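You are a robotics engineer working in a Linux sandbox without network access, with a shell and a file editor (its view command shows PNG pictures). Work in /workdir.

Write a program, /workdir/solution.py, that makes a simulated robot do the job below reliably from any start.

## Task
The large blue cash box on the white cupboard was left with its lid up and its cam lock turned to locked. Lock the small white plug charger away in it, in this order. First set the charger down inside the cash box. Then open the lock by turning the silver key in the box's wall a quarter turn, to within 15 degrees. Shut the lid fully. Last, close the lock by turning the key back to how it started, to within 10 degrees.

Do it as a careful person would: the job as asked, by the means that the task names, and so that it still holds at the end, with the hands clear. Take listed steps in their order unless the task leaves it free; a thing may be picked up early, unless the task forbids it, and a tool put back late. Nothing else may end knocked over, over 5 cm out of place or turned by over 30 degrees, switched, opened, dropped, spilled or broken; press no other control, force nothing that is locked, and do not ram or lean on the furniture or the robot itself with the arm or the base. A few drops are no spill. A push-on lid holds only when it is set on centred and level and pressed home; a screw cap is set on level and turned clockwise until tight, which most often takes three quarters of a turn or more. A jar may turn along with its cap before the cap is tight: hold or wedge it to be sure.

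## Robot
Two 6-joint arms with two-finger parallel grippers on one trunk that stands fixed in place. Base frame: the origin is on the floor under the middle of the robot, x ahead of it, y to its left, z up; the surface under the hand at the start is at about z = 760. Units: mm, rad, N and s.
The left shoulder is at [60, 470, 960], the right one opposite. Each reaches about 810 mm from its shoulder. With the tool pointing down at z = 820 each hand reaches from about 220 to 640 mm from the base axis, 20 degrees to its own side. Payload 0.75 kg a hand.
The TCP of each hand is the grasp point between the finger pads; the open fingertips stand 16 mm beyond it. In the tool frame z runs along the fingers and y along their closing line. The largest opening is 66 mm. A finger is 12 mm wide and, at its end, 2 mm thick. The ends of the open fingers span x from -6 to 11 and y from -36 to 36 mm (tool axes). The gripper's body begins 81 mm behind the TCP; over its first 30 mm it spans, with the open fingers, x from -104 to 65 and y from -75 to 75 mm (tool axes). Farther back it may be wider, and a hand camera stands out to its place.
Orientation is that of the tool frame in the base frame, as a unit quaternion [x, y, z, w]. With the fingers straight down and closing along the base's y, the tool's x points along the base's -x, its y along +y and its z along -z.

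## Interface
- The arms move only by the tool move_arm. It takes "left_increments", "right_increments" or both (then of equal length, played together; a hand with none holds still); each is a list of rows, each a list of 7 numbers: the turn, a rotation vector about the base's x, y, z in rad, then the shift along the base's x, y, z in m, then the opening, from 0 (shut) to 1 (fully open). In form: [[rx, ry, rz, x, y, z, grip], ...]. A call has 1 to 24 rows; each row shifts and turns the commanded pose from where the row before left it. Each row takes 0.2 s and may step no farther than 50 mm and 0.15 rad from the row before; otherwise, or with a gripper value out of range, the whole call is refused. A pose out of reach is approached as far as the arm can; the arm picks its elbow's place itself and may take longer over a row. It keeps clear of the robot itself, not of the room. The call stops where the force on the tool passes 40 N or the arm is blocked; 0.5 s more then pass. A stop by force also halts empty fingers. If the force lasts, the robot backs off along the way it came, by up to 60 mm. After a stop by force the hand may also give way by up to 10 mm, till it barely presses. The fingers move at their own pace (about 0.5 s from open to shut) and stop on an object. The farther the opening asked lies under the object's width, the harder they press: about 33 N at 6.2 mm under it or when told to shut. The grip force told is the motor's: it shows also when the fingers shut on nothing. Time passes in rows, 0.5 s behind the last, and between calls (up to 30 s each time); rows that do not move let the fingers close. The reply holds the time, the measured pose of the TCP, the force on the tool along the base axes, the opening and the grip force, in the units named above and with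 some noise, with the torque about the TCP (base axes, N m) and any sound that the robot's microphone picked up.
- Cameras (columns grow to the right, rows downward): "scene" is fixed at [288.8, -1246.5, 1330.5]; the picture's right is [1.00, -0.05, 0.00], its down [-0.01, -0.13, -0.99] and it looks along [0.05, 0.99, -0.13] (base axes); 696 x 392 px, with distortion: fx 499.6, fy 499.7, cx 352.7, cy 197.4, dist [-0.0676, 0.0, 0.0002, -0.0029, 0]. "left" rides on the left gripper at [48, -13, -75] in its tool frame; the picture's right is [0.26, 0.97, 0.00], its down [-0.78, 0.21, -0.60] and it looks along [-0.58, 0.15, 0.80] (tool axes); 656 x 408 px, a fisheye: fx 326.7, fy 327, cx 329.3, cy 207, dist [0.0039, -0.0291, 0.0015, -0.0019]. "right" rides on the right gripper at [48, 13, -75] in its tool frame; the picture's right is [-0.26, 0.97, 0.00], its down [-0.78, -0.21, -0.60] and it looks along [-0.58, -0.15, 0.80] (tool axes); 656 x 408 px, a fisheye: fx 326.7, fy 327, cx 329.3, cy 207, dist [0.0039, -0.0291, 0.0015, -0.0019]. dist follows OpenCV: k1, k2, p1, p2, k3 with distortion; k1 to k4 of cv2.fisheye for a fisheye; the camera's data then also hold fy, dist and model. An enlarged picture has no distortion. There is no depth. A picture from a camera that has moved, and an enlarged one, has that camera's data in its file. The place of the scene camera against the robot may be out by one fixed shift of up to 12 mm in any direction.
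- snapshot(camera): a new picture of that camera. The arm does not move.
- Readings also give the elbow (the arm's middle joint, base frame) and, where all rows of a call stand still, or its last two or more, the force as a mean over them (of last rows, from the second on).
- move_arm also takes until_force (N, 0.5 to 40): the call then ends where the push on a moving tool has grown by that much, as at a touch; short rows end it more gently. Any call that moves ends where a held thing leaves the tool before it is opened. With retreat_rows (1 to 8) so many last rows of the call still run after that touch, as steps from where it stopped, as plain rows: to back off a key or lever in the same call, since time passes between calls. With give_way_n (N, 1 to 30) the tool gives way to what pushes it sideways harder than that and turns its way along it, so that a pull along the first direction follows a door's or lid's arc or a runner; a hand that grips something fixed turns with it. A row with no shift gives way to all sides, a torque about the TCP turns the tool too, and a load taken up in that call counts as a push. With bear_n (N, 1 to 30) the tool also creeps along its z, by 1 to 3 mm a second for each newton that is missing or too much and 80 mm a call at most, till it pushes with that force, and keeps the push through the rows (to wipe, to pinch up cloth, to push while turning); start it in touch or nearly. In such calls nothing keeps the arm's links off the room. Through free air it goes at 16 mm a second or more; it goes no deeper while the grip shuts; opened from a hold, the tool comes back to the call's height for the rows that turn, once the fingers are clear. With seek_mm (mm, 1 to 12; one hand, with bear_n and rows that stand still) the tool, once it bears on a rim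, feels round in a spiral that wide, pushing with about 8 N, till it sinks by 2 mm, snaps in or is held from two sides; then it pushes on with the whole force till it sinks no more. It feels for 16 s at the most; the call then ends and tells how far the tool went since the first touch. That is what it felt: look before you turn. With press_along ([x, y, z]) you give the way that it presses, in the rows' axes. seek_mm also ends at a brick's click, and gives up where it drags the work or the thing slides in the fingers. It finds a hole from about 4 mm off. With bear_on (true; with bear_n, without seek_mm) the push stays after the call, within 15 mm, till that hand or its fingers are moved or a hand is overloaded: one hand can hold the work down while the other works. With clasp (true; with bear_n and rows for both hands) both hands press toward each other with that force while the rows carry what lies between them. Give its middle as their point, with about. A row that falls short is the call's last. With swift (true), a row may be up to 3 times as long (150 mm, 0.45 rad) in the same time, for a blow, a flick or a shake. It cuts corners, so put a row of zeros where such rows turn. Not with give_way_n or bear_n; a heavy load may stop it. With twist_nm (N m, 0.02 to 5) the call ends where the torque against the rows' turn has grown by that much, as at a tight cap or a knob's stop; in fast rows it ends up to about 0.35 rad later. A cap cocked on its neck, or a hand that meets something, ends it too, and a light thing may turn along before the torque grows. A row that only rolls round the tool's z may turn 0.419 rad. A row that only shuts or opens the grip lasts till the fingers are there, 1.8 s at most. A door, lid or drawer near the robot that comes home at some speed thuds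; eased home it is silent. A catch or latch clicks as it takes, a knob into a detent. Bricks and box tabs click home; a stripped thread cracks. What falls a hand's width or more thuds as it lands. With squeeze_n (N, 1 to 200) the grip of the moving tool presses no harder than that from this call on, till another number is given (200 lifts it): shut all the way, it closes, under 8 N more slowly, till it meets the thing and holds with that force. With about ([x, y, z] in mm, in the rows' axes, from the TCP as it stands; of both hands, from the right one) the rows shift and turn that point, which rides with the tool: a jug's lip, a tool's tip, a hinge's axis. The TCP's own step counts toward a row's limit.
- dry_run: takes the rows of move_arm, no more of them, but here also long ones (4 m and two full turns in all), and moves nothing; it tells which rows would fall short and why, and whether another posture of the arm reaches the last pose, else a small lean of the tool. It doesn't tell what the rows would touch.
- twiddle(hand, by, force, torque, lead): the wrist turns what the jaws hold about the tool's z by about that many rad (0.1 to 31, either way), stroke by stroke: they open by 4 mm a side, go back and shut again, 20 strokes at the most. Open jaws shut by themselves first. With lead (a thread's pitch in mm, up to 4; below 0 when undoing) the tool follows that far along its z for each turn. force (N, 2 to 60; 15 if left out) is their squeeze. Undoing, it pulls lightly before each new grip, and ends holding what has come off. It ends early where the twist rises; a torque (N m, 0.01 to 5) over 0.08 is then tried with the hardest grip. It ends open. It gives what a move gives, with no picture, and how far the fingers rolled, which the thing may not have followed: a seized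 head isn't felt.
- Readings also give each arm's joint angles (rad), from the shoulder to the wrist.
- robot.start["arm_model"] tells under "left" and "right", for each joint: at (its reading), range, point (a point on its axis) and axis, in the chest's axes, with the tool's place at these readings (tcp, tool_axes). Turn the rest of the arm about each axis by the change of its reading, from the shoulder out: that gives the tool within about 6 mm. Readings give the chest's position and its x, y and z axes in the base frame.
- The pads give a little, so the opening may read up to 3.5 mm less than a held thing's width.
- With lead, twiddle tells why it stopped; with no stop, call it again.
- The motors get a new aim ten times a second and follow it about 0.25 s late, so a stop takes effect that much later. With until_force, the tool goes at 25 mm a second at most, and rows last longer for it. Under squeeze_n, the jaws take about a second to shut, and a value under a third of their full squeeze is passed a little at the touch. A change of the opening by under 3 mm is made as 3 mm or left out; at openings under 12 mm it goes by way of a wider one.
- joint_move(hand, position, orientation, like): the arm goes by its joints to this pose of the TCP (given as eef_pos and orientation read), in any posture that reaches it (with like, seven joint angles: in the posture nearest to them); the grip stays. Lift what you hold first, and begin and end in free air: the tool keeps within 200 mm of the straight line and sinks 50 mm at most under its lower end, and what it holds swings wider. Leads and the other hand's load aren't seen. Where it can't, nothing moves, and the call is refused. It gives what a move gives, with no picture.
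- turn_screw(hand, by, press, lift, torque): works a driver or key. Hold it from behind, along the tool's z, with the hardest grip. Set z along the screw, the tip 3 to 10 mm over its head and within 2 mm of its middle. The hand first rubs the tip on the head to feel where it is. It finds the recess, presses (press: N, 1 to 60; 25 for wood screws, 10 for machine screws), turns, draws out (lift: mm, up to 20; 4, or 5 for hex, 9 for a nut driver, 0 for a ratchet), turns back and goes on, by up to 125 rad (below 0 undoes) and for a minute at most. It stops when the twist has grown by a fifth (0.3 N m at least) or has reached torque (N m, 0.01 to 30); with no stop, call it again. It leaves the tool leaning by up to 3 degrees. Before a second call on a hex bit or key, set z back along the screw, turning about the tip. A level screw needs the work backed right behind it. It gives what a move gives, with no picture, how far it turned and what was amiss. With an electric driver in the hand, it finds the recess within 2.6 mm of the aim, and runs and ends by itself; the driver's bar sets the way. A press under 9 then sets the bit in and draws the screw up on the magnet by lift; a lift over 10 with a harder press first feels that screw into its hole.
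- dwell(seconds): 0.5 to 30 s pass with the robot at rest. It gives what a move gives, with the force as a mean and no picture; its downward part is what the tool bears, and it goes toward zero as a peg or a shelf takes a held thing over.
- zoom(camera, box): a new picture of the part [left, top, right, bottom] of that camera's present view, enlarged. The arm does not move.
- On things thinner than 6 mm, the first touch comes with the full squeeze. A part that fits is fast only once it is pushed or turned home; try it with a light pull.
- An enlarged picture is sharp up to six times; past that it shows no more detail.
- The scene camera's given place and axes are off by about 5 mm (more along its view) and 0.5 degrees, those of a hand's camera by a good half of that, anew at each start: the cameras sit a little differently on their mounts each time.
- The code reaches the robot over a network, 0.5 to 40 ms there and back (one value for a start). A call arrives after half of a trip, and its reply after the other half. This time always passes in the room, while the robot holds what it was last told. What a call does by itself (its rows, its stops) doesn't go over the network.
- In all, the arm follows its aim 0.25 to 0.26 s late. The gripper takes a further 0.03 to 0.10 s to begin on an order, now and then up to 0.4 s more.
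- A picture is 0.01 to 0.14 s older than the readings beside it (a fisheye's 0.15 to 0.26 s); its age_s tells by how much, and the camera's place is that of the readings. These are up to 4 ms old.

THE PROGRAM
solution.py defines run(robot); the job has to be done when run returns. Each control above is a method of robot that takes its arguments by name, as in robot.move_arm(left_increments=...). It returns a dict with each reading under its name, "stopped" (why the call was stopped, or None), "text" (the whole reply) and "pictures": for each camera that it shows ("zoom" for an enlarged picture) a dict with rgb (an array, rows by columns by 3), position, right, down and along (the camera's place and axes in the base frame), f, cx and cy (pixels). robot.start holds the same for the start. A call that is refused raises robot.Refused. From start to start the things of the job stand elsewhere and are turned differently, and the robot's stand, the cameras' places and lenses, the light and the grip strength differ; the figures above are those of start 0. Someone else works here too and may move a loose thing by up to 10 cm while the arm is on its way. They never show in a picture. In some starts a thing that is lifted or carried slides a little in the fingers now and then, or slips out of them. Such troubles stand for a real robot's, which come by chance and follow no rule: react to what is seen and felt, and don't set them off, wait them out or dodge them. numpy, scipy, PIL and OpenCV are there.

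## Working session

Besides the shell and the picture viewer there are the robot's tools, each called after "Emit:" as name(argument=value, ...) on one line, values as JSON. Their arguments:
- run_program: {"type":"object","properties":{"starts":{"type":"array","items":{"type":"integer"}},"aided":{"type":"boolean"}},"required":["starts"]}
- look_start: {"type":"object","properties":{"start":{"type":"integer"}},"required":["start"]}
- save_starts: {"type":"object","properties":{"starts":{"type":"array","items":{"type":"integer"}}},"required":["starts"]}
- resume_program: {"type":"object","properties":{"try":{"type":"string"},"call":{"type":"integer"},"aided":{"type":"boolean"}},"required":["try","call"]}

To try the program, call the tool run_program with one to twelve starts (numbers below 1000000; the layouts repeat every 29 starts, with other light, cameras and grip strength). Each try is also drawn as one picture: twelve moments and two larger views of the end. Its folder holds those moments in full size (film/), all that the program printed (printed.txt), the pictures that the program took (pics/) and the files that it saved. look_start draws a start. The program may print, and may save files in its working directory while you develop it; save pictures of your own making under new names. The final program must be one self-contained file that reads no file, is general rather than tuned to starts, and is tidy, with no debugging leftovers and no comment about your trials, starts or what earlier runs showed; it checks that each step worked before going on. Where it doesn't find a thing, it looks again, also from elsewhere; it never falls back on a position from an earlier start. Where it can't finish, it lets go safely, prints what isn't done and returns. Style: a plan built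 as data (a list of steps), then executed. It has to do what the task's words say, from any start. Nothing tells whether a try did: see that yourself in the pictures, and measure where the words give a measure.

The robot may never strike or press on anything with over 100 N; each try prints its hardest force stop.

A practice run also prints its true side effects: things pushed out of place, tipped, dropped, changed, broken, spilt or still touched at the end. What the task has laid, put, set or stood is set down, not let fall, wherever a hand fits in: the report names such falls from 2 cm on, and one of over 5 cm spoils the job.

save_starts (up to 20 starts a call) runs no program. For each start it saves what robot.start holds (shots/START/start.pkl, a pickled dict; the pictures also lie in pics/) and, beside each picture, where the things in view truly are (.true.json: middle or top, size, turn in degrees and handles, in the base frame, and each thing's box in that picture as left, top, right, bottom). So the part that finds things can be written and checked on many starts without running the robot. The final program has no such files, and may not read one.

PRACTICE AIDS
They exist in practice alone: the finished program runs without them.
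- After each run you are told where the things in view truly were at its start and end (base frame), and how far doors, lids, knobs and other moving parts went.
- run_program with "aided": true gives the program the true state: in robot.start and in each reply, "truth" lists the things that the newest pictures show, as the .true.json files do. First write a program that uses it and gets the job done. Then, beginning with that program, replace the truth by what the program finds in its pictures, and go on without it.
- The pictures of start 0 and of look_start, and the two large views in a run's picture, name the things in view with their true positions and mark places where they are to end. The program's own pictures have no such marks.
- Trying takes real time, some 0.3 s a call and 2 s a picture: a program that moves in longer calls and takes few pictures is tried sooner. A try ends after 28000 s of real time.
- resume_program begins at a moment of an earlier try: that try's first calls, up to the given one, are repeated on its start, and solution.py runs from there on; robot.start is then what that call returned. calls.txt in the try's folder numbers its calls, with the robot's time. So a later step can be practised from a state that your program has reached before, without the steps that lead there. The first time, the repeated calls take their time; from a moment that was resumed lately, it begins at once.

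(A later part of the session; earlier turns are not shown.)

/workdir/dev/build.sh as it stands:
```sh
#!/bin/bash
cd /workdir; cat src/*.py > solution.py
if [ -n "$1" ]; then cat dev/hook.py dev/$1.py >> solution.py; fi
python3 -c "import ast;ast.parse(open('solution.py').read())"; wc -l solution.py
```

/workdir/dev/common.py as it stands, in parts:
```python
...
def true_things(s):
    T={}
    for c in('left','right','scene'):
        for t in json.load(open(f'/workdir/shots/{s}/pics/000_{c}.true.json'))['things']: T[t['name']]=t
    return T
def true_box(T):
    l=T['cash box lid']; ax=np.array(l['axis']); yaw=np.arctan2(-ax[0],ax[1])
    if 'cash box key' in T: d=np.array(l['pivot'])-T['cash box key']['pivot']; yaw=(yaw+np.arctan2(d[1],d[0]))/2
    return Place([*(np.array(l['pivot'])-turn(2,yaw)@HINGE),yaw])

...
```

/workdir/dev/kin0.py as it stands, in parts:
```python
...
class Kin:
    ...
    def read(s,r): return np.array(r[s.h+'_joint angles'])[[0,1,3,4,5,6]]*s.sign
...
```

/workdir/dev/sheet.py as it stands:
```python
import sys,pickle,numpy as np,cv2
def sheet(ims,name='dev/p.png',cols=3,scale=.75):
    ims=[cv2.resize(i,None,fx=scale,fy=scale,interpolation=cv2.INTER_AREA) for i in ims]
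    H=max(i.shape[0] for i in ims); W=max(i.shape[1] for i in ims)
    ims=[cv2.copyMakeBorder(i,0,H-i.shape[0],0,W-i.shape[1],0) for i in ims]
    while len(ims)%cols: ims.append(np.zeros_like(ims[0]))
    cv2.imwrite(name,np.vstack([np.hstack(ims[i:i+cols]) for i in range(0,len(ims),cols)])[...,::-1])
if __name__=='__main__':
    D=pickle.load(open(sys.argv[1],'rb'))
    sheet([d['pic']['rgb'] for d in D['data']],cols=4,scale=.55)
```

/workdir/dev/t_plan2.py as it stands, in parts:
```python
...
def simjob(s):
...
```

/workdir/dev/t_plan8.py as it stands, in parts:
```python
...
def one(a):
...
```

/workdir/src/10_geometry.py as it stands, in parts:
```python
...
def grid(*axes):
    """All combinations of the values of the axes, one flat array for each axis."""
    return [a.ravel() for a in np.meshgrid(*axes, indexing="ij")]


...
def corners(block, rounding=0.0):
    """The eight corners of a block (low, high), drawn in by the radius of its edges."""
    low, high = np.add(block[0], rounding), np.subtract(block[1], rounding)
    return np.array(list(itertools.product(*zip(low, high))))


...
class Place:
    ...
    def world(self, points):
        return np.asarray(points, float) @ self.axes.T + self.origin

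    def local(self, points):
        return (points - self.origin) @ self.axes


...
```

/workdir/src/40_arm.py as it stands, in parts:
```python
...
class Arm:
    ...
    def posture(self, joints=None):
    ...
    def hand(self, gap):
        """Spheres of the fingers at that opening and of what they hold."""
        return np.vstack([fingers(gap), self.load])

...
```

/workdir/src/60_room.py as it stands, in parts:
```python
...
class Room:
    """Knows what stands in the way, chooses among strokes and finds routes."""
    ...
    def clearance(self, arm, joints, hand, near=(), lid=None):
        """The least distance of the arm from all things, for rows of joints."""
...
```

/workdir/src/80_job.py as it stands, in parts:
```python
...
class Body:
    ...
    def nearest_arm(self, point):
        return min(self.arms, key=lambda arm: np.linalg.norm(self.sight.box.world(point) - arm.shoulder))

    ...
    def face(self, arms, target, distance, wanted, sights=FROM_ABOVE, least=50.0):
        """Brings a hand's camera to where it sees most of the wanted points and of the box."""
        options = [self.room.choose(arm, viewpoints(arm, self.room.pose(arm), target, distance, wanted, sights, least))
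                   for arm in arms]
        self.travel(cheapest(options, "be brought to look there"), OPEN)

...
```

```bash
cd /workdir && cat src/70_strokes.py src/80_job.py
```

```text
# ---------------------------------------------------------------- the strokes to choose from

FINGERTIP = np.array([3.4, 0, TIP])
FINGER_SLOPE = 29 * DEG  # of a finger's back against its pad
HOLD = np.array([3.0, 0, 10])  # where the charger's middle is held, in the tool's frame
PINCH = np.array([0.0, 0, TIP - 5.5])  # the middle of the fingers' overlap with the key's bow
KEY_GAP, LID_GAP, CHARGER_GAP = 26.0, 50.0, 52.0
BOW_GRIP = KEY_SEAT - 27.5 * X
PULL = 30.0  # how far the box may be drawn to bring its key into reach
LID_OVERLAP, RIM_CLEARANCE = 17.0, 6.0  # of the finger under the lid
LID_GRIPS = ([([-186, y, -1], 0) for y in (-105, -80, -55, 55, 80, 105)]  # a point of the edge, the way inward
             + [([x, side * 126.4, -1], -side * np.pi / 2) for x in (-160, -135, -110, -85) for side in (1, -1)])


def placed(axes, point, at):
    """Tool poses with these axes that put a point of the tool's frame at a place."""
    return Poses(at - (axes @ np.asarray(point, float)[..., None])[..., 0], axes)


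def shifted(poses, steps):
    """A row for each pose, in which it is shifted by each of the steps."""
    tcp = poses.tcp[:, None] + steps
    return Poses(tcp, np.repeat(poses.axes[:, None], tcp.shape[1], 1))


def viewpoints(arm, pose, target, distance, wanted, sights, least):
    """Poses, unlike the present one, from which the hand's camera sees a target and the wanted points."""
    count = 6000
    sight = heading(*RANDOM.uniform(*sights, (count, 2)).T)
    camera = tool_axes(sight, RANDOM.normal(size=(count, 3))) @ turn(0, -17 * DEG)
    poses = placed(camera @ arm.camera.axes.T, arm.camera.position, target - distance * sight)
    likeness = np.exp(-(np.linalg.norm(poses.tcp - pose.tcp, axis=1) / (0.3 * distance)) ** 2)
    costs = 4 * (1 - share_seen(arm, poses, wanted)) + 1.5 * likeness
    return Strokes(poses.at(np.s_[:, None]), costs, arm.hand(OPEN), least, least, watch=3)


def retreats(arm, pose):
    """Short straight ways out from a pose: back along the fingers, upward or between the two."""
    shares = np.array([0, 0.25, 0.5, 0.75, 1])
    ways = unit((shares[:, None] - 1) * pose.axes[:, 2] + shares[:, None] * Z)
    poses = shifted(pose.at(None), np.array([20, 40, 60])[:, None] * ways[:, None])
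    return Strokes(poses._replace(axes=np.repeat(poses.axes, len(ways), 0)), 0.3 * shares, arm.hand(arm.gap), -50, 20)


def lid_pushes(lid):
    """Strokes that tip the lid back with the shut fingers."""
    count = 6000
    spots = RANDOM.uniform([-165, -100, -1], [-125, 100, -1], (count, 3))
    swing, dip = RANDOM.uniform([-1.2, 0], [1.2, 1.1], (count, 2)).T
    tool = tool_axes(heading(swing, dip), RANDOM.normal(size=(count, 3)))
    angles = np.array([lid - 22 * DEG, lid - 5 * DEG, (lid + LID_BACK) / 2, LID_BACK, lid - 22 * DEG])
    tips = HINGE + (turn(1, angles) @ spots[:, None, :, None])[..., 0]
    poses = placed(np.repeat(tool[:, None], len(angles), 1), FINGERTIP, tips)
    lids = np.maximum.accumulate(np.maximum(angles, lid))
    return Strokes(poses, swing ** 2 + dip ** 2, fingers(0), 10, 14, {"lid": 14}, watch=3, lids=lids)


def narrow_side(charger):
    """The level direction in which the fingers close on the lying charger, and its width that way."""
    index = 1 if abs(charger.axes[2, 1]) < 0.5 else 2
    return charger.axes[:, index], CHARGER_SIZE[index]


def grasps(centre, across, lean):
    """Strokes that straddle the charger with the fingers leaning about their closing line, at need a little askew."""
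    tilts, skews = grid(np.arange(-20, 21, 5) * DEG, np.array([-15, 0, 15]) * DEG)
    tool = turn(2, skews) @ rotation(tilts[:, None] * np.cross(across, Z)) @ tool_axes(-Z, across) @ turn(1, lean)
    middles = centre + np.maximum(30 * np.abs(np.sin(tilts)) - 6, 0)[:, None] * Z
    poses = shifted(placed(tool, HOLD, middles), np.array([-75, -50, -25, 0])[:, None] * tool[:, None, :, 2])
    costs = (lean / 0.7) ** 2 + (tilts / 0.25) ** 2 + (skews / 0.22) ** 2
    return Strokes(poses, costs, fingers(CHARGER_GAP), 4, 25, {"top": 100, "charger": 100}, watch=1)


def settings(middles, yaws, lean, load, rise, costs):
    """Strokes that lower the held charger until its middle is at one of the places."""
    poses = placed(turn(2, yaws) @ tool_axes(-Z, Y) @ turn(1, lean), HOLD, middles)
    hand = np.vstack([fingers(CHARGER_GAP), *load])
    return Strokes(shifted(poses, np.linspace(rise * Z, 0, 5)), costs, hand, 10, 30, {"top": 100, "charger": 100}, 1)


def box_pulls():
    """Strokes that come down over the wall beside the lock, draw the box by it and leave it."""
    lean, y, flip = grid(np.arange(-64, 65, 4) * DEG, [-50, 50], [1, -1])
    poses = placed(tool_axes(-Z, flip[:, None] * X) @ turn(1, lean), PINCH, [-88.5, 0, 58] + y[:, None] * Y)
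    steps = np.array([60 * Z, 0 * Z, -PULL * X, 60 * Z - PULL * X])
    return Strokes(shifted(poses, steps), lean ** 2, fingers(KEY_GAP), 8, 20, {"box": 100}, watch=1)


def key_turns(start, end):
    """Strokes that come up to the key's bow, turn it from one angle a little past another and leave it.

    The tool points down a little, so that the gripper clears the cupboard when the bow lies level.
    """
    swing, dip, flip = grid(np.arange(-40, 41, 2) * DEG, np.arange(16, 35) * DEG, [1, -1])
    normals = turn(0, np.linspace(start, end + np.sign(end - KEY_OPEN / 2) * 12 * DEG, 7)) @ Y
    along = heading(swing, dip)
    tcp, tool = placed(tool_axes(along[:, None], flip[:, None, None] * normals), PINCH, BOW_GRIP)
    order, back = [0, 0, *range(7), 6, 6], np.array([50, 25, *[0] * 7, 25, 50])
    poses = Poses(tcp[:, order] - back[:, None] * along[:, None], tool[:, order])
    skew = np.abs(np.arcsin(along @ normals.T)).max(1)
    return Strokes(poses, (skew / 0.3) ** 2 + (swing / 0.5) ** 2, fingers(KEY_GAP), 7, 14, {"lock": 100, "box": 10})


def lid_closings(lid):
    """Strokes that fork the lid's edge, lower it along its arc and slip out from under it.

    Against the lid, the fingers swing and dip as it comes down, so that the gripper ends above
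    the cupboard and the lower finger above the rim.
    """
    count, share = 30000, np.linspace(0, 1, 10)
    grip = RANDOM.integers(len(LID_GRIPS), size=count)
    edge, inward = (np.array(column)[grip, None] for column in zip(*LID_GRIPS))
    first = RANDOM.uniform([-0.9, -0.8], [0.9, 0.6], (count, 1, 2))
    last = RANDOM.uniform([-0.8, 0.3], [0.8, 0.6], (count, 1, 2))
    progress = share[:, None] ** RANDOM.uniform(1, 2.5, (count, 1, 1))
    swings, dips = np.moveaxis(first + (last - first) * progress, -1, 0)
    flip = RANDOM.choice([1, -1], (count, 1, 1))
    tool = tool_axes(heading(inward + swings, dips), flip * Z)
    depth = LID_OVERLAP - np.minimum(LID_GAP * np.sin(dips) * np.cos(swings), 0)
    below = (LID_OVERLAP + 8 * np.abs(np.sin(swings))) / np.cos(swings) * np.maximum(np.tan(dips), 0)
    below[:, 0] += 12
    tip = edge + depth[..., None] * heading(inward, 0) - below[..., None] * Z
    height = RIM_CLEARANCE + below[:, -1:] + 35 * np.maximum(FINGER_SLOPE - dips[:, -1:], 0)
    angles = lid + share * (height / -tip[:, -1:, 0] - lid)
    tcp = HINGE + (turn(1, angles) @ placed(tool, FINGERTIP - flip * LID_GAP / 2 * Y, tip).tcp[..., None])[..., 0]
    tool = turn(1, angles) @ tool
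    entry = tcp[:, :1] - np.array([60, 30])[:, None] * tool[:, :1, :, 2]
    leave = tcp[:, -1:] - np.array([25, 50])[:, None] * heading(inward + swings[:, -1:], 0)
    order = [0, 0, *range(len(share)), -1, -1]
    poses = Poses(np.concatenate([entry, tcp, leave], 1), tool[:, order])
    costs = 1.5 * (swings[:, [0, -1]] ** 2).sum(1) + 2 * dips[:, 0] ** 2 + 10 * angles[:, -1]
    return Strokes(poses, costs, fingers(LID_GAP), 10, 25, {"lid": 100, "box": 100}, watch=2, lids=angles[:, order])


# ---------------------------------------------------------------- moving and looking

FROM_ABOVE = ([-np.pi, 45 * DEG], [np.pi, 85 * DEG])  # lines of sight: least and greatest azimuth and dip
FROM_AROUND = ([-np.pi, 25 * DEG], [np.pi, 70 * DEG])
FROM_THE_FRONT = ([-45 * DEG, 15 * DEG], [45 * DEG, 45 * DEG])


def cheapest(options, what):
    option = min(options, key=lambda each: each.cost, default=None)
    if option is None or option.cost == np.inf:
        raise Failure(f"no hand can {what}")
    return option


class Body:
    """Both arms with their cameras. One arm works at a time, while the other waits where it began."""

    def __init__(self, robot):
        self.arms = [Arm(robot, "left"), Arm(robot, "right")]
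        self.arm = self.arms[0]  # the one at work
        self.sight = Sight(robot, self.arms)
        self.room = Room(self.sight)

    def nearest_arm(self, point):
        return min(self.arms, key=lambda arm: np.linalg.norm(self.sight.box.world(point) - arm.shoulder))

    def choose(self, strokes, what):
        return cheapest([self.room.choose(arm, strokes) for arm in self.arms], what)

    def look(self):
        return self.sight.look(self.arm)

    def park(self):
        arm = self.arm
        if np.abs(arm.read - arm.home).max() > 0.1:
            arm.follow(self.room.route(arm, arm.home + arm.errors, arm.gap))

    def travel(self, stroke, opening=None):
        """Puts a stroke's arm to work and takes it through free air to the first pose."""
        if stroke.arm is not self.arm:
            self.park()
        arm = self.arm = stroke.arm
        goal = self.room.joints(arm, stroke.poses.at(0))
        try:
            way = self.room.route(arm, goal, max(arm.gap, opening or 0))
        except Failure:
            if len(arm.load):
                raise
            self.park()
            way = self.room.route(arm, goal, arm.gap)
        arm.follow(way, opening=opening)

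    def slide(self, poses, speed=60.0):
        joints = self.room.joints(self.arm, poses)
        if (self.arm.leeway(joints) < -0.04).any():
            raise Failure(f"the {self.arm.name} arm cannot reach that far")
        self.arm.follow(joints, speed)

    def align(self, pose, tolerance):
        """Looks at the box and corrects the hand's place until it is at the pose."""
        for _ in range(6):
            view = self.look()
            miss = np.linalg.norm(self.room.pose(self.arm).tcp - pose.tcp)
            if miss < tolerance and view.matched:
                return view
            self.slide(pose)
        if miss > 2 * tolerance or not view.matched:
            raise Failure(f"the {self.arm.name} hand could not be lined up with the box")
        return view

    def face(self, arms, target, distance, wanted, sights=FROM_ABOVE, least=50.0):
        """Brings a hand's camera to where it sees most of the wanted points and of the box."""
        options = [self.room.choose(arm, viewpoints(arm, self.room.pose(arm), target, distance, wanted, sights, least))
                   for arm in arms]
        self.travel(cheapest(options, "be brought to look there"), OPEN)

    def retreat(self):
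        """Lets go and takes the hand out of whatever it is close to."""
        arm = self.arm
        if arm.opening == 0 and arm.gap > 1:
            arm.grip(min(arm.gap + 18, OPEN))
        if self.room.clearance(arm, arm.joints, arm.hand(arm.gap))[0] < 20:
            self.slide(cheapest([self.room.choose(arm, retreats(arm, self.room.pose(arm)))], "back off").poses, 40)

    def survey(self):
        """Looks at the box and its lid from afar, and searches for them if they are not as they were."""
        for anew in (False, True, True):
            self.face([self.nearest_arm(0 * Z)], 70 * Z, 380, BOX_MARKS, FROM_AROUND, least=90)
            if self.look().matched:
                return
            if anew and self.sight.search_anew(self.arm).matched:
                self.room.charger = None
                return
        raise Failure("the cash box is no longer to be found")
```

```bash
cd /workdir && cat src/85_steps.py; cat dev/hook.py dev/x3.py dev/t_plan8.py
```

```text
# ---------------------------------------------------------------- the steps

LOOKOUTS = [[480, -20], [480, -140], [560, 0], [430, 100], [580, -220]]  # together they cover the hands' reach
LEANS = np.arange(-60, 61, 12) * DEG
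YAWS = np.arange(0, 360, 15) * DEG
CHARGER_SEEN, KEY_SEEN = 0.3, 0.25  # scores that chance does not reach

Move = namedtuple("Move", "cost grasp setting held load")  # held: the charger's axes in the tool's frame


def resting_spots(centre, reach):
    """Spots about a centre, on the cupboard or on the box's floor, where the charger has room to lie."""
    spots = centre * [1, 1, 0] + disc(reach, 5)
    spots = spots[np.abs(block_distance(spots, BOX_HOLLOW)) > 10]
    return spots + BOX_FLOOR * in_box(spots)[:, None] * Z


class Job(Body):
    """The steps of the job and their checks."""

    def __init__(self, robot):
        super().__init__(robot)
        self.box_found = self.box_drawn = False
        self.key = KEY_LOCKED  # the key's angle as last seen
        self.top_view = None  # the picture in which the charger was found
        self.trail = []  # where the charger was lost, the latest first
        self.way_back = None  # the stroke by which it was picked up

    def recover(self):
        """Gets back to a safe and known state after a step has gone wrong."""
        arm = self.arm
        if len(arm.load):
            place = self.room.pose(arm).tcp
            if arm.gap > 15 and place[2] > 45:
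                self.travel(self.way_back)
                self.slide(self.way_back.poses, 40)
            self.lose_charger(self.room.pose(arm).tcp)
            arm.load = arm.load[:0]
        self.retreat()
        if self.box_found:
            self.survey()

    def finish(self):
        self.retreat()
        self.park()
        self.arm.grip(OPEN)

    def hands_are_clear(self):
        return all(self.room.clearance(arm, arm.joints, arm.hand(arm.gap))[0] > 20 for arm in self.arms)

    # the box

    def find_box(self):
        for place in self.sight.blue_places():
            self.sight.values[:2] = place[:2]
            arm = self.nearest_arm(0 * Z)
            tcp, axes = arm.posture(arm.home)[:2]
            arm.follow(arm.solve(tcp + 60 * Z, axes))
            self.face([arm], 70 * Z, 420, BOX_MARKS, least=120)
            self.box_found = self.sight.search(arm, [LID_UP]).matched
            if self.box_found:
                return

    def box_is_found(self):
        return self.box_found

    def gauge_other_hand(self):
        """Shows the box to the far hand's camera, which tells how that arm differs from its readings."""
        far = [arm for arm in self.arms if arm is not self.nearest_arm(0 * Z)]
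        self.face(far, 70 * Z, 420, BOX_MARKS, FROM_AROUND, least=100)

    def box_is_seen(self):
        return self.look().matched

    def draw_box_near(self):
        """Draws the box a little by its wall, if the key is otherwise at the very end of the arms' reach."""
        def key_cost(shift):
            turns = key_turns(KEY_LOCKED, KEY_OPEN), key_turns(KEY_OPEN, KEY_LOCKED)
            turns = [each._replace(poses=each.poses._replace(tcp=each.poses.tcp + shift)) for each in turns]
            return max(min(self.room.choose(arm, each).cost for arm in self.arms) for each in turns)

        if not self.box_drawn and key_cost(0) > max(4, key_cost(-PULL * X) + 0.5):
            stroke = self.choose(box_pulls(), "draw the box")
            self.travel(stroke, KEY_GAP)
            self.align(stroke.poses.at(0), 4)
            self.slide(stroke.poses.at(1))
            self.arm.grip(0, squeeze_n=15)
            self.box_drawn = True
            self.slide(stroke.poses.at(2), 25)
            self.arm.grip(KEY_GAP)
            self.slide(stroke.poses.at(3))
            self.sight.values[:2] = self.sight.box.world(-PULL * X)[:2]
            self.sight.doubt(Sight.BOX, [8, 8, 0, 0.06])
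            self.survey()

    # the lid

    def lid_angle(self):
        if not self.look().matched:
            self.survey()
        return self.sight.lid

    def tip_lid_back(self):
        """Tips the lid against its stop; left upright, it falls at the least slide of the box."""
        if self.sight.lid < LID_LEANING:
            stroke = self.choose(lid_pushes(self.sight.lid), "tip the lid back")
            self.travel(stroke, 0)
            self.align(stroke.poses.at(0), 5)
            self.sight.doubt(Sight.LID, 0.07)
            self.slide(stroke.poses.at(1))
            self.slide(stroke.poses.at(np.s_[2:4]), 30)
            self.sight.values[Sight.LID] = LID_BACK
            self.slide(stroke.poses.at(4), 100)

    def lid_leans_back(self):
        return self.lid_angle() > LID_LEANING

    def shut_lid(self):
        if self.sight.lid > LID_SHUT:
            strokes = lid_closings(self.sight.lid)
            stroke = self.choose(strokes, "shut the lid")
            self.travel(stroke, LID_GAP)
            self.align(stroke.poses.at(0), 4)
            self.slide(stroke.poses.at(np.s_[1:3]))
            self.slide(stroke.poses.at(np.s_[3:-4]))
            self.sight.values[Sight.LID] = strokes.lids[stroke.index, -5]
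            self.sight.doubt(Sight.LID, 0.12)
            self.look()
            self.slide(stroke.poses.at(np.s_[-4:-2]), 40)
            self.slide(stroke.poses.at(np.s_[-2:]), 25)
            self.sight.values[Sight.LID] = 0
            self.sight.doubt(Sight.LID, 0.03)
            self.sight.doubt(Sight.BOX, [3, 3, 0, 0.02])

    def lid_is_shut(self):
        return self.lid_angle() < LID_SHUT

    # the charger

    def lose_charger(self, place):
        self.room.charger = None
        self.trail.insert(0, place * [1, 1, 0])

    def spot_charger(self, centre, reach, rests):
        """Takes a picture and returns the charger, if that shows it within reach of a centre."""
        self.top_view = view = self.look()
        found = max((match_charger(view, resting_spots(centre, reach), rest) for rest in rests), key=lambda c: c.score)
        return found if found.score > CHARGER_SEEN else None

    def find_charger(self):
        """Looks where the charger was lost, over the cupboard and into the box; a find is looked at twice."""
        level = self.sight.box.origin[2]
        lookouts = [self.sight.box.local(np.array([*spot, level])) for spot in LOOKOUTS]
        for rests, target in itertools.product((RESTS[:1], RESTS), self.trail[:1] + lookouts + [0 * Z]):
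            self.face([self.nearest_arm(target + 50 * self.sight.box.axes[1])], target, 300, target + disc(130, 30))
            found = self.spot_charger(target, 200, rests)
            if found:
                self.face([self.arm], found.centre, 220, found.centre + disc(60, 15))
                self.room.charger = self.spot_charger(found.centre, 100, rests)
            if self.room.charger:
                return
        raise Failure("the charger was not found")

    def stopovers(self, height, reluctance):
        """Places on bare top between the charger and the box, with the cost of taking it on from there.

        The far hand can only pass it on, and gets the farther the more its fingers lean.
        """
        near, ends = self.nearest_arm(0 * Z), np.column_stack(grid([-50, 50], [-80, 80], [0]))
        spots = np.linspace(self.room.charger.centre * [1, 1, 0], ends, 11).reshape(-1, 3)
        spots = spots[block_distance(spots, BOX_BODY) > 60]
        index, yaws = grid(np.arange(len(spots)), YAWS)
        middles, onward = spots[index] + height * Z, np.full(len(yaws), np.inf)
        for arm, lean, flip in itertools.product(self.arms, LEANS, (0, np.pi)):
            cost = (lean / 0.7) ** 2 if arm is near else 25 - 12 * abs(lean)
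            strokes = settings(middles, yaws + flip, lean, [], 40, cost)
            costs = self.room.strain(arm, strokes)
            some = np.flatnonzero(costs < onward)
            onward[some] = np.minimum(onward[some], costs[some] + self.room.cramp(arm, strokes, some))
        return middles, yaws, 40, reluctance + onward + 10 * (1 - bareness(self.top_view, spots))[index]

    def moves(self, reluctance):
        """The ways to take the charger into the box, or to where the hand nearest to the box can get it."""
        charger = self.room.charger
        height = np.abs(charger.axes[2]) @ CHARGER_SIZE / 2
        x, y, yaws = grid([-40, -20, 0, 20, 40], [-75, -50, -25, 0, 25, 50, 75], YAWS)
        inside = np.column_stack([x, y, np.full(len(x), BOX_FLOOR + height)]), yaws, 90, (x / 80) ** 2 + (y / 150) ** 2
        goals = inside, self.stopovers(height, reluctance)
        for arm, flip, lean in itertools.product(self.arms, (1, -1), LEANS):
            across = flip * narrow_side(charger)[0]
            grasp = self.room.choose(arm, grasps(charger.centre, across, lean))
            held = (tool_axes(-Z, across) @ turn(1, lean)).T @ charger.axes
            load = np.column_stack([HOLD + CHARGER_SPHERES[:, :3] @ held.T, CHARGER_SPHERES[:, 3]])
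            for middles, yaws, rise, costs in goals if grasp.cost < np.inf else ():
                setting = self.room.choose(arm, settings(middles, yaws, lean, load, rise, costs))
                yield Move(grasp.cost + setting.cost, grasp, setting, held, load)

    def close_in(self, planned, poses):
        """Looks at the charger again and returns the poses as they are to be for where it lies."""
        found = track_charger(self.look(), self.room.charger)
        if found.score < CHARGER_SEEN:
            self.lose_charger(planned.centre)
            raise Failure("the charger is not where it was seen")
        self.room.charger, change = found, found.axes @ planned.axes.T
        return Poses(found.centre + (poses.tcp - planned.centre) @ change.T, change @ poses.axes)

    def pick_up(self, move):
        planned, arm = self.room.charger, move.grasp.arm
        self.travel(move.grasp, CHARGER_GAP)
        self.slide(self.close_in(planned, move.grasp.poses).at(np.s_[1:3]))
        poses = self.close_in(planned, move.grasp.poses)
        self.slide(poses.at(3), 30)
        arm.grip(0, squeeze_n=200)
        if not -6 < arm.gap - narrow_side(planned)[1] < 8:
            self.lose_charger(planned.centre)
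            raise Failure("the fingers did not get hold of the charger")
        arm.load, self.room.charger, self.way_back = move.load, None, move.grasp._replace(poses=poses)
        self.slide(poses.at(np.s_[2::-1]))

    def set_down(self, move):
        arm, poses = self.arm, move.setting.poses
        self.travel(move.setting)
        self.look()
        self.slide(poses.at(np.s_[:-1]))
        self.slide(Poses(poses.tcp[-1] - 2 * Z, poses.axes[-1]), 25)
        if arm.gap < 15:
            raise Failure("the charger has left the fingers")
        arm.grip(CHARGER_GAP)
        arm.load = arm.load[:0]
        self.room.charger = Charger(poses.tcp[-1] + poses.axes[-1] @ HOLD, poses.axes[-1] @ move.held, 1)
        self.slide(poses.at(np.s_[-2::-1]))

    def stow_charger(self):
        if self.room.charger is None:
            self.find_charger()
        for reluctance in (3, 20, 20, 20):
            move = cheapest(self.moves(reluctance), "move the charger")
            self.pick_up(move)
            self.set_down(move)
            if in_box(self.room.charger.centre):
                return

    def charger_is_inside(self):
        place = self.room.charger.centre
        self.face([self.arm], place, 250, place + disc(60, 15))
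        if track_charger(self.look(), self.room.charger).score < CHARGER_SEEN:
            self.lose_charger(place)
            self.find_charger()
        return in_box(self.room.charger.centre)

    # the key

    def key_angle(self):
        for _ in range(3):
            view = self.look()
            key = match_key(view)
            if view.matched and key.score > KEY_SEEN:
                self.key = key.angle
                return self.key
            self.face(self.arms, KEY_SEAT, 200, KEY_SEAT + disc(30, 15), FROM_THE_FRONT, least=40)
        raise Failure("the key cannot be made out")

    def turn_key(self, goal):
        stroke = self.choose(key_turns(self.key, goal), "turn the key")
        arm, poses = stroke.arm, stroke.poses
        self.travel(stroke, KEY_GAP)
        self.align(poses.at(0), 4)
        self.slide(poses.at(1))
        key = match_key(self.align(poses.at(1), 3))
        if key.score > KEY_SEEN:
            if abs(key.angle - self.key) > 20 * DEG:
                self.key = key.angle
                raise Failure("the key does not stand as it was seen")
            poses = poses._replace(tcp=poses.tcp + key.shift)
        self.slide(poses.at(2), 30)
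        self.sight.doubt(Sight.BOX, [3, 3, 0, 0.02])
        self.sight.doubt(Sight.LID, 0.01)
        arm.grip(0, squeeze_n=15)
        self.slide(poses.at(np.s_[3:-2]), 120)
        arm.grip(KEY_GAP)
        self.slide(poses.at(np.s_[-2:]))

    def open_lock(self):
        self.turn_key(KEY_OPEN)

    def lock_is_open(self):
        return abs(self.key_angle() - KEY_OPEN) < 10 * DEG

    def close_lock(self):
        self.turn_key(KEY_LOCKED)

    def lock_is_closed(self):
        return abs(self.key_angle() - KEY_LOCKED) < 6 * DEG and self.sight.lid < LID_SHUT


# ---------------------------------------------------------------- the plan

Step = namedtuple("Step", "goal action check tries")

PLAN = [
    Step("find the cash box", Job.find_box, Job.box_is_found, 3),
    Step("see the box with the other hand", Job.gauge_other_hand, Job.box_is_seen, 4),
    Step("tip the lid back to its stop", Job.tip_lid_back, Job.lid_leans_back, 4),
    Step("set the charger down in the box", Job.stow_charger, Job.charger_is_inside, 10),
    Step("have the key within reach", Job.draw_box_near, Job.lid_leans_back, 3),
    Step("open the lock", Job.open_lock, Job.lock_is_open, 5),
    Step("shut the lid", Job.shut_lid, Job.lid_is_shut, 4),
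    Step("close the lock", Job.close_lock, Job.lock_is_closed, 5),
    Step("take the hands clear", Job.finish, Job.hands_are_clear, 3),
]


def carry_out(job, step):
    """Tries a step until its check is passed, and tells whether it was."""
    for _ in range(step.tries):
        try:
            step.action(job)
            if step.check(job):
                return True
            print(f"{step.goal}: the check was not passed")
        except Failure as failure:
            print(f"{step.goal}: {failure}")
        with contextlib.suppress(Failure):
            job.recover()
    return False


def run(robot):
    job = Job(robot)
    for number, step in enumerate(PLAN):
        if not carry_out(job, step):
            with contextlib.suppress(Failure):
                job.finish()
            print("Not done:", "; ".join(each.goal for each in PLAN[number:]))
            return
    print("The charger is locked away.")


# ================================================================ development harness
import pickle, time, traceback
class Tap:
    def __init__(s,robot):
        s.r=robot; s.start=robot.start; s.Refused=robot.Refused; s.T={}; s.log=[]; s.n=0; s.last=robot.start; s.eat(robot.start)
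    def eat(s,rep):
        for t in rep.get('truth') or []: s.T[t['name']]=t
    def move_arm(s,**k):
        rep=s.r.move_arm(**k); s.n+=1; s.last=rep; s.eat(rep)
        if rep['stopped']: print('  STOP call',s.n,rep['stopped'])
        if 'ound' in rep['text'] or 'icro' in rep['text']: print('  call',s.n,[l for l in rep['text'].split('\n') if 'ound' in l or 'icro' in l])
        return rep
    def snapshot(s,camera):
        rep=s.r.snapshot(camera=camera); s.n+=1; s.eat(rep); s.pic=rep['pictures'][camera]; return rep
    def __getattr__(s,k): return getattr(s.r,k)
    def box(s):
        if 'cash box lid' not in s.T or 'cash box key' not in s.T: return None
        l=np.array(s.T['cash box lid']['pivot']); d=l-s.T['cash box key']['pivot']; yaw=np.arctan2(d[1],d[0])
        return Place([*(l-turn(2,yaw)@HINGE),yaw])
    def state(s):
        b=s.box()
        if b is None: return ''
        return f"[true box {b.origin[:2].round()} {b.yaw/DEG:.1f} lid {s.T['cash box lid']['now']} key {s.T['cash box key']['now']}]"
def tapped(robot,verbose=True):
    np.set_printoptions(linewidth=200,suppress=True,precision=1)
    tap=Tap(robot)
    def wrap(old):
      def match(self,arm,*a):
        prior=(self.values.copy(),self.covariance.copy()); before=self.box.local(arm.posture().tcp); v=old(self,arm,*a); after=self.box.local(arm.posture().tcp); tb=tap.box()
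        tap.log.append(dict(kind=old.__name__,prior=prior,n=tap.n,tag=getattr(tap,'tag',''),hand=arm.name,pic=tap.pic,eye=tuple(v.eye),clear=np.packbits(v.clear),matched=v.matched,T=dict(tap.T),tb=None if tb is None else tb.values,values=self.values.copy(),cov=self.covariance.copy(),read=arm.read,gap=arm.gap,camera=tuple(arm.camera)))
        if verbose: print(f"  look {tap.n} {arm.name[0]} {'ok' if v.matched else 'NO'} tcp {after} jump {np.linalg.norm(after-before):.1f} lid {self.lid/DEG:.1f}",tap.state())
        return v
      return match
    Sight.look=wrap(Sight.look); Sight.search=wrap(Sight.search)
    return tap
def save(tap): pickle.dump(tap.log,open('log.pkl','wb'))
final_run=run
def run(robot):
    tap=tapped(robot,False); tap.snapshot('scene'); G=globals(); oc=carry_out; om=Job.spot_charger; ok=match_key; og=Arm.grip; op=Job.pick_up
    def true_ch():
        c=tap.T.get('plug charger'); tb=tap.box()
        if not c or tb is None: return None
        ax=turn(2,c['yaw']*DEG-tb.yaw); return Charger(tb.local(np.array(c['centre'],float))-8.5*ax[:,0],ax,c.get('tilt'))
    def carry(job,step):
        tap.tag=step.action.__name__; r=oc(job,step)
        if not r or tap.tag in('open_lock','close_lock'): print(tap.tag,r,'n',tap.n,'t',round(tap.last['clock']),'key',round(job.key/DEG),'lid',round(job.sight.lid/DEG,1),tap.state())
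        return r
    def spot(self,centre,reach,rests):
        sc=[]; omc=match_charger
        def mc(*a): r=omc(*a); sc.append(r); return r
        G['match_charger']=mc; f=om(self,centre,reach,rests); G['match_charger']=omc; t=true_ch(); b=max(sc,key=lambda c:c.score)
        tap.log[-1].update(found=tuple(b),centre=centre,reach=reach)
        print(f"  ch {tap.n}{self.arm.name[0]}{'' if self.top_view.matched else '?'} r{reach} s{b.score:.2f}",*([] if b.centre is None or t is None else [(b.centre-t.centre).round(),round(np.arctan2(*(b.axes@t.axes.T)[1::-1,0])/DEG)]),end=';')
        return f
    otr=track_charger
    def tr(view,c):
        b=otr(view,c); t=true_ch(); tap.log[-1].update(found=tuple(b),centre=c.centre,reach=0)
        print(f"  tr {tap.n}{'' if view.matched else '?'} s{b.score:.2f} d{np.linalg.norm(b.centre-c.centre):.0f}",end=';'); return b
    G['track_charger']=tr
    def grip(self,o,**k):
        og(self,o,**k)
        if o==0: print(f"  gap {tap.n} {self.gap}",end=';')
    def pick(self,m):
        print(f"\n move {m.grasp.arm.name[0]} {m.grasp.cost:.1f}+{m.setting.cost:.1f} lean {np.arccos(-m.setting.poses.axes[-1,2,2])/DEG:.0f} tilt {m.grasp.index//3*5-20} skew {m.grasp.index%3*15-15}",end=';'); op(self,m)
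    G['carry_out']=carry; Job.spot_charger=spot; Arm.grip=grip; Job.pick_up=pick
    try: final_run(tap)
    finally: save(tap); print('unmatched',[(e['n'],e['tag'][:7]) for e in tap.log if not e['matched']])
exec(open('/workdir/dev/t_plan2.py').read().split("\nif __name__")[0].replace("s.job.arms[[x for x in k if 'incr' in x][0].split('_')[0]]","s.job.arms['right_increments' in k]").replace("job.arms.values()","job.arms"))
from multiprocessing import Pool
def bareness(v,s): return np.ones(len(s))
def one(a):
    s,k=a; job=simjob(s); job.sight.values[:4]=job.tb.values; job.sight.values[4]=LID_STOP; c=job.T['plug charger']; ax=turn(2,c['yaw']*DEG-job.tb.yaw); rng=np.random.default_rng(100*s+k)
    w=np.array(c['centre'],float); front=min(w[0]-25,job.tb.origin[0]-60)
    while k:
        w=np.array(c['centre'],float)+rng.uniform(50,100)*heading(rng.uniform(0,7),0)
        if w[0]>front+20 and w[1]>-215 and block_distance(job.tb.local(w),BOX_BODY)>45: break
    job.room.charger=Charger(job.tb.local(w)*[1,1,0]+[0,0,11.5]-8.5*ax[:,0],ax,1); out=[]; t=time.time()
    job.close_in=lambda planned,poses: poses; job.look=lambda: None
    for a in job.arms:
        def grip(o,a=a,**k): a.opening=o; a.gap=o or 35
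        a.grip=grip
        def keep(f,a):
            def follow(*x,**k): g=a.gap; f(*x,**k); a.gap=a.opening or g
            return follow
        a.follow=keep(a.follow,a)
    ok=False
    try:
        for i in range(4):
            m=cheapest(job.moves([3,20,20,20][i]),'x'); z=m.setting.poses.axes[-1,:,2]
            job.pick_up(m); job.set_down(m)
            out.append(f"| {m.grasp.arm.name[0]} g{m.grasp.cost:.1f} s{m.setting.cost:.1f} l{np.arccos(-z[2])/DEG:.0f} t{m.grasp.index//3*5-20} k{m.grasp.index%3*15-15} to {job.tb.world(job.room.charger.centre)[:2].round()}")
            if in_box(job.room.charger.centre): ok=True; break
    except Failure as e: out.append(str(e))
    return ok,len(out),(s,k,w[:2].round(),c['yaw'],*out,round(time.time()-t))
if __name__=='__main__':
    with Pool(2) as p: R=p.map(one,eval(sys.argv[1]),1)
    print('ok',sum(r[0] for r in R),len(R),'hops',np.bincount([r[1] for r in R if r[0]]),'time',max(r[2][-1] for r in R))
    for r in R:
        if not r[0] or r[1]>2: print(*r[2])
```

```bash
cd /workdir && export OMP_NUM_THREADS=1 OPENBLAS_NUM_THREADS=1 && python3 - <<'E'
import re
p='src/85_steps.py'; s=open(p).read()
s=s.replace("""        near, ends = self.nearest_arm(0 * Z), np.column_stack(grid([-50, 50], [-80, 80], [0]))
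""","""        near, ends = self.nearest_arm(0 * Z), np.column_stack(grid([-85, 0, 85], [-120, 0, 120], [0]))
""")
open(p,'w').write(s)
E
dev/build.sh && head -c 2500 dev/t_plan2.py && time python3 dev/t_plan8.py "[(s,k) for s in (3,7,8,9,10,11,13,17,18,27,28) for k in range(5)]"
```

```text
1454 solution.py
exec(open('/workdir/dev/common.py').read())
class Sim(Fake):
    def move_arm(s,**k):
        a=s.job.arms[[x for x in k if 'incr' in x][0].split('_')[0]]; rows=np.array(k[a.name+'_increments'])
        assert np.linalg.norm(rows[:,3:6],axis=1).max()<.05 and np.linalg.norm(rows[:,:3],axis=1).max()<.15,rows
        s.rows+=len(rows); return dict(stopped=None)
def simjob(s):
    r=Sim(load_start(s)); r.rows=0; job=r.job=Job(r); T=true_things(s); job.T=T; job.tb=true_box(T)
    for a in job.arms.values():
        def follow(path,speed=150,opening=None,rest=1,a=a,**k):
            a.note=lambda rep: None; Arm.follow(a,path,speed,opening,rest,**k)
            if len(path): a.read=np.reshape(path,(-1,6))[-1]
            a.gap=a.opening; a.aim=a.read
        a.follow=follow
    return job
if __name__=='__main__':
  for s in range(29):
    job=simjob(s); t=time.time(); out=[]
    try:
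        def search(arm): 
            job.sight.values[:4]=job.tb.values; out.append((arm.posture().tcp.round(),round(share_seen(arm,job.room.pose(arm).at(None),BOX_MARKS)[0],2))); v=View(job.sight.robot.pics['left']); v.matched=True; return v
        job.sight.search=search; job.find_box()
        for name, spot in LOOKOUTS:
            arm, target = job.arms[name], job.on_top([spot])[0]; w=np.pad(around(target, 130)[::40], [(0, 0), (0, 1)]); r0=job.sight.robot.rows
            job.face(arm, target, 300, w); p=job.room.pose(arm).at(None); out.append(f"{share_seen(arm,p,w)[0]:.2f}/{share_seen(arm,p,BOX_MARKS)[0]:.2f}/{job.sight.robot.rows-r0}")
    except Failure as e: out.append(e)
    print(s,*out,round(time.time()-t,1))
ok 48 55 hops [ 0 15 33] time 9
3 2 [582. -84.] -64.0 | r g2.9 s19.8 l24 t-20 k0 to [546. -46.] | r g0.9 s36.5 l24 t0 k0 to [539. -38.] | r g0.9 s36.5 l24 t0 k0 to [539. -38.] | r g0.9 s36.5 l24 t0 k0 to [539. -38.] 2
3 3 [574. -78.] -64.0 | r g2.9 s19.7 l24 t-15 k0 to [541. -41.] | r g1.0 s36.5 l24 t0 k0 to [541. -41.] | r g1.0 s36.5 l24 t0 k0 to [541. -41.] | r g1.0 s36.5 l24 t0 k0 to [541. -41.] 2
3 4 [ 586. -139.] -64.0 | r g2.0 s19.5 l24 t-15 k0 to [549. -84.] | r g0.9 s36.3 l24 t0 k0 to [541. -73.] | r g0.9 s36.3 l24 t0 k0 to [541. -73.] | r g0.9 s36.3 l24 t0 k0 to [541. -73.] 5
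13 0 [ 553. -134.] -179.0 | r g1.9 s7.4 l36 t0 k0 to [514. -36.] no clear way was found for the left arm 7
18 1 [613.  43.] -73.0 no hand can x 0
27 1 [610.  -7.] 138.0 no hand can x 0
27 4 [575.  10.] 138.0 no hand can x 0
real	1m38.795s
user	3m11.540s
sys	0m1.678s
```

```bash
cd /workdir && export OMP_NUM_THREADS=1 OPENBLAS_NUM_THREADS=1 && cat dev/common.py | head -40; cat > dev/t_lay.py <<'E'
exec(open('/workdir/dev/common.py').read())
for s in range(29):
    T=true_things(s); b=true_box(T); c=T['plug charger']
    cs=b.world(corners(BOX_BODY))[::2,:2]
    print(s,b.origin[:2].round(),round(b.yaw/DEG),'minx corner',cs[cs[:,0].argmin()].round(),'miny',cs[cs[:,1].argmin()].round(),'ch',np.round(c['centre'][:2]),c['yaw'],[ (k,np.round(v.get('centre',v.get('top',[0,0]))[:2]),v.get('size')) for k,v in T.items() if 'cupb' in k])
print(T.keys())
E
python3 dev/t_lay.py
```

```text
import pickle,glob,time,json,sys,os
for f in sorted(glob.glob('/workdir/src/*.py')): exec(compile(open(f).read(),f,'exec'))
sys.path.insert(0,'/workdir/dev')
from sheet import sheet
def box_blocks(lid): return corners(BOX_BODY),corners(LID_PLATE)@turn(1,lid).T+HINGE
def draw_box(view,eye,lid,im=None):
    im=np.uint8(255*(view.rgb/255)**.7).copy() if im is None else im
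    t=np.linspace(0,1,30)[:,None]
    for b in box_blocks(lid):
        for i,j in BLOCK_EDGES:
            p=view.project(b[i]+t*(b[j]-b[i]),eye); cv2.polylines(im,[np.int32(np.clip(p,-2000,2000)*16)],False,(255,255,0),1,cv2.LINE_AA,4)
    return im
np.set_printoptions(linewidth=200,suppress=True,precision=2)
class Fake:
    def __init__(s,start): s.start=start; s.pics=dict(start['pictures'])
    def snapshot(s,camera): return dict(pictures=s.pics)
def load_start(s): return pickle.load(open(f'/workdir/shots/{s}/start.pkl','rb'))
def true_things(s):
    T={}
    for c in('left','right','scene'):
        for t in json.load(open(f'/workdir/shots/{s}/pics/000_{c}.true.json'))['things']: T[t['name']]=t
    return T
def true_box(T):
    l=T['cash box lid']; ax=np.array(l['axis']); yaw=np.arctan2(-ax[0],ax[1])
    if 'cash box key' in T: d=np.array(l['pivot'])-T['cash box key']['pivot']; yaw=(yaw+np.arctan2(d[1],d[0]))/2
    return Place([*(np.array(l['pivot'])-turn(2,yaw)@HINGE),yaw])

def draw_lines(view,eye,lid,im=None):
    im=np.uint8(255*(view.rgb/255)**.8).copy() if im is None else im
    L=box_lines(view,lambda v:(eye,lid),np.zeros(1),np.ones((1,1)))
    for p,b in zip(L.pixels,L.bounding): cv2.circle(im,tuple(np.int32(p*16).tolist()),20,(255,0,0) if b else (255,255,0),-1,cv2.LINE_AA,4)
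    return im
0 [510. 228.] 2 minx corner [416. 350.] miny [424. 100.] ch [504.  48.] -38.0 []
1 [550. 228.] 15 minx corner [431. 326.] miny [495.  84.] ch [479.  23.] -74.0 []
2 [523. 259.] 75 minx corner [379. 203.] miny [621. 140.] ch [446. -79.] -64.0 []
3 [554. 149.] 1 minx corner [461. 272.] miny [466.  22.] ch [ 508. -140.] -64.0 []
4 [560. 180.] 0 minx corner [470.  55.] miny [470.  55.] ch [460.  -6.] 158.0 []
5 [485. 172.] -10 minx corner [375.  64.] miny [552.  34.] ch [ 432. -105.] 169.0 []
6 [495. 267.] 71 minx corner [347. 223.] miny [583. 141.] ch [461.  33.] -61.0 []
7 [549. 274.] 60 minx corner [395. 258.] miny [612. 133.] ch [505. -40.] -114.0 []
8 [626. 234.] 72 minx corner [479. 187.] miny [717. 110.] ch [ 555. -168.] -62.0 []
9 [610. 204.] -67 minx corner [459. 237.] miny [530.  72.] ch [ 511. -166.] 12.0 []
10 [513. 203.] -77 minx corner [371. 262.] miny [412.  87.] ch [ 496. -147.] -82.0 []
11 [525. 180.] -1 minx corner [432.  57.] miny [611.  53.] ch [ 513. -110.] 67.0 []
12 [560. 257.] -26 minx corner [425. 183.] miny [586. 106.] ch [480. -72.] -42.0 []
13 [544. 215.] -79 minx corner [405. 281.] miny [438. 105.] ch [ 553. -134.] -179.0 []
14 [519. 253.] 22 minx corner [388. 334.] miny [482. 103.] ch [482.  54.] -83.0 []
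15 [544. 234.] 8 minx corner [438. 346.] miny [471.  98.] ch [506. -42.] 135.0 []
16 [543. 220.] -2 minx corner [448.  99.] miny [627.  91.] ch [492. -81.] -150.0 []
17 [560. 180.] 0 minx corner [470.  55.] miny [470.  55.] ch [ 488. -132.] 96.0 []
18 [548. 233.] 34 minx corner [404. 287.] miny [542.  79.] ch [539.   8.] -73.0 []
19 [510. 232.] -9 minx corner [401. 123.] miny [578.  95.] ch [ 518. -124.] -36.0 []
20 [582. 211.] -6 minx corner [478.  97.] miny [656.  77.] ch [516. -37.] 122.0 []
21 [547. 221.] 10 minx corner [437. 329.] miny [479.  82.] ch [492. -69.] -20.0 []
22 [478. 275.] -17 minx corner [355. 182.] miny [527. 130.] ch [495.  14.] 34.0 []
23 [534. 196.] -34 minx corner [389. 143.] miny [537.  42.] ch [ 526. -168.] -156.0 []
24 [510. 180.] 0 minx corner [420.  55.] miny [420.  55.] ch [434. -13.] -104.0 []
25 [500. 232.] 64 minx corner [348. 206.] miny [573.  96.] ch [ 418. -146.] 138.0 []
26 [510. 180.] 0 minx corner [420.  55.] miny [420.  55.] ch [ 409. -102.] 118.0 []
27 [538. 188.] -4 minx corner [440.  69.] miny [619.  57.] ch [551. -56.] 138.0 []
28 [602. 229.] 54 minx corner [447. 230.] miny [650.  83.] ch [557. -99.] -131.0 []
dict_keys(['plug charger', 'cash box', 'cash box key', 'cash box lid'])
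```

```bash
cd /workdir && export OMP_NUM_THREADS=1 OPENBLAS_NUM_THREADS=1 && python3 - <<'E'
p='src/85_steps.py'; s=open(p).read()
s=s.replace("""        near, ends = self.nearest_arm(0 * Z), np.column_stack(grid([-85, 0, 85], [-120, 0, 120], [0]))
        spots = np.linspace(self.room.charger.centre * [1, 1, 0], ends, 11).reshape(-1, 3)
""","""        near, ends = self.nearest_arm(0 * Z), np.column_stack(grid([-60, 60], [-90, 90], [0]))
        starts = np.array([self.room.charger.centre, self.first_place]) * [1, 1, 0]
        spots = np.linspace(starts[:, None], ends, 11).reshape(-1, 3)
""")
s=s.replace("""        self.trail = []  # where""","""        self.first_place = None  # where the charger was first seen
        self.trail = []  # where""")
s=s.replace("""            if found:
                self.face([self.arm], found""","""            if found:
                self.first_place = found.centre if self.first_place is None else self.first_place
                self.face([self.arm], found""")
open(p,'w').write(s)
p='dev/t_plan8.py'; s=open(p).read()
s=s.replace("    while k:","    job.first_place=job.tb.local(w)*[1,1,0]-8.5*ax[:,0]; RANDOM.random(k*7+s)\n    while k%100:")
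open(p,'w').write(s)
E
time python3 dev/t_plan8.py "[(s,k) for s in (3,7,8,9,10,11,13,17,18,27,28) for k in range(5)]+[(s,100*k) for s in (9,10,13) for k in range(1,7)]"
```

```text
ok 62 73 hops [ 0 17 45] time 9
10 0 [ 496. -147.] -82.0 | r g0.5 s6.7 l24 t0 k0 to [478. -60.] no clear way was found for the left arm 9
10 1 [ 576. -138.] -82.0 | r g1.1 s6.7 l24 t-5 k0 to [478. -60.] no clear way was found for the left arm 8
10 2 [ 536. -103.] -82.0 | r g0.8 s6.7 l24 t-5 k0 to [478. -60.] no clear way was found for the left arm 8
10 4 [ 527. -107.] -82.0 | r g0.7 s6.7 l24 t-5 k0 to [478. -60.] no clear way was found for the left arm 8
13 2 [ 557. -209.] -179.0 | r g1.9 s7.3 l36 t0 k0 to [516. -35.] no clear way was found for the left arm 6
18 1 [613.  43.] -73.0 no hand can x 0
27 1 [610.  -7.] 138.0 no hand can x 0
27 4 [575.  10.] 138.0 no hand can x 0
10 100 [ 496. -147.] -82.0 | r g0.5 s6.7 l24 t0 k0 to [478. -60.] no clear way was found for the left arm 9
10 500 [ 496. -147.] -82.0 | r g0.5 s6.7 l24 t0 k0 to [478. -60.] no clear way was found for the left arm 9
10 600 [ 496. -147.] -82.0 | r g0.5 s6.7 l24 t0 k0 to [478. -60.] no clear way was found for the left arm 9
real	2m43.032s
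user	5m14.539s
sys	0m4.423s
```

```bash
cd /workdir && export OMP_NUM_THREADS=1 OPENBLAS_NUM_THREADS=1 && cat > dev/t_route.py <<'E'
exec(open('/workdir/dev/t_plan8.py').read().split("\nif __name__")[0])
orr=Room.route
def route(self,arm,goal,gap):
    try: return orr(self,arm,goal,gap)
    except Failure:
        here=arm.joints; J=np.linspace(here,goal,9); print(here,goal); print(arm.posture(J).tcp.round().T); print(arm.posture(J).axes[:,:,2].T); print(self.clearance(arm,J,arm.hand(gap))); raise
Room.route=route
for a in eval(sys.argv[1]): print(one(a))
E
python3 dev/t_route.py "[(10,0),(13,2)]"
```

```text
(True, 2, (10, 0, array([ 496., -147.]), -82.0, '| r g0.5 s6.7 l24 t0 k0 to [478. -60.]', '| l g2.5 s1.2 l36 t0 k0 to [547. 169.]', 9))
(True, 2, (13, 2, array([ 557., -209.]), -179.0, '| r g1.9 s7.3 l36 t0 k0 to [516. -35.]', '| l g3.0 s1.2 l36 t-5 k0 to [552. 176.]', 7))
```

```bash
cd /workdir && export OMP_NUM_THREADS=1 OPENBLAS_NUM_THREADS=1 && python3 dev/t_route.py "[(10,100),(10,200),(10,300),(10,400),(10,500)]"
```

```text
[-1.08  0.75  0.82  0.47  1.14 -0.89] [-0.55  0.34  1.41  0.    0.77 -0.  ]
[[ 433.  453.  472.  489.  504.  517.  528.  537.  544.]
 [ -46.  -23.    2.   28.   55.   83.  112.  141.  171.]
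 [ 977.  980.  984.  987.  992.  996. 1000. 1005. 1009.]]
[[ 0.56  0.54  0.52  0.5   0.49  0.48  0.48  0.49  0.5 ]
 [-0.17 -0.18 -0.2  -0.22 -0.24 -0.26 -0.28 -0.29 -0.31]
 [-0.81 -0.82 -0.83 -0.84 -0.84 -0.84 -0.83 -0.82 -0.81]]
[ 15.07 -11.29 -15.4  -30.42 -23.42 -20.46 -13.02   5.12  21.98]
(False, 2, (10, 100, array([ 496., -147.]), -82.0, '| r g0.5 s6.7 l24 t0 k0 to [478. -60.]', 'no clear way was found for the left arm', 9))
(True, 2, (10, 200, array([ 496., -147.]), -82.0, '| r g0.5 s6.7 l24 t0 k0 to [478. -60.]', '| l g2.5 s1.2 l36 t0 k0 to [547. 169.]', 9))
(True, 2, (10, 300, array([ 496., -147.]), -82.0, '| r g0.5 s6.7 l24 t0 k0 to [478. -60.]', '| l g2.5 s1.2 l36 t0 k0 to [547. 169.]', 8))
(True, 2, (10, 400, array([ 496., -147.]), -82.0, '| r g0.5 s6.7 l24 t0 k0 to [478. -60.]', '| l g2.5 s1.2 l36 t0 k0 to [547. 169.]', 8))
(True, 2, (10, 500, array([ 496., -147.]), -82.0, '| r g0.5 s6.7 l24 t0 k0 to [478. -60.]', '| l g2.5 s1.2 l36 t0 k0 to [547. 169.]', 8))
```

```bash
cd /workdir && export OMP_NUM_THREADS=1 OPENBLAS_NUM_THREADS=1 && cat > dev/t_route2.py <<'E'
exec(open('/workdir/dev/t_plan8.py').read().split("\nif __name__")[0])
import copy
orr=Room.route; INST=[]
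def route(self,arm,goal,gap):
    J=np.linspace(arm.joints,goal,20)
    if self.clearance(arm,J,arm.hand(gap)).min()<5: INST.append((CUR,self.sight.values.copy(),None if self.charger is None else tuple(self.charger),arm.name,arm.read.copy(),arm.load.copy(),goal,gap))
    return goal[None]
Room.route=route
for CUR in range(29): one((CUR,0))
print(len(INST)); pickle.dump(INST,open('dev/inst.pkl','wb'))
E
python3 dev/t_route2.py
cat > dev/t_route3.py <<'E'
exec(open('/workdir/dev/t_plan8.py').read().split("\nif __name__")[0])
INST=pickle.load(open('dev/inst.pkl','rb'))
def go(i):
    s,v,ch,name,read,load,goal,gap=i; job=simjob(s); job.sight.values=v; job.room.charger=ch and Charger(*ch); a=job.arms[name=='right']; a.read=read; a.load=load; R=[]; t=time.time()
    for k in range(5):
        try: w=np.vstack([a.joints,job.room.route(a,goal,gap)]); J=np.vstack([np.linspace(p,q,15) for p,q in zip(w,w[1:])]); R.append(np.linalg.norm(np.diff(a.posture(J).tcp,axis=0),axis=1).sum())
        except Failure: pass
    return s,name,len(load)>0,len(R),np.mean(R) if R else 0,(time.time()-t)/5
with Pool(2) as p: R=p.map(go,INST,1)
print('ok',sum(r[3] for r in R),5*len(R),'len',np.mean([r[4] for r in R]),'t',np.mean([r[5] for r in R]))
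for r in R:
    if r[3]<5 or r[5]>.8: print(r)
E
python3 dev/t_route3.py
```

```text
25
ok 124 125 len 439.2300038445595 t 0.22954717254638674
(10, 'left', True, 4, np.float64(903.7035265909034), 0.9526891708374023)
(13, 'left', True, 5, np.float64(813.2207340380476), 0.826045560836792)
```

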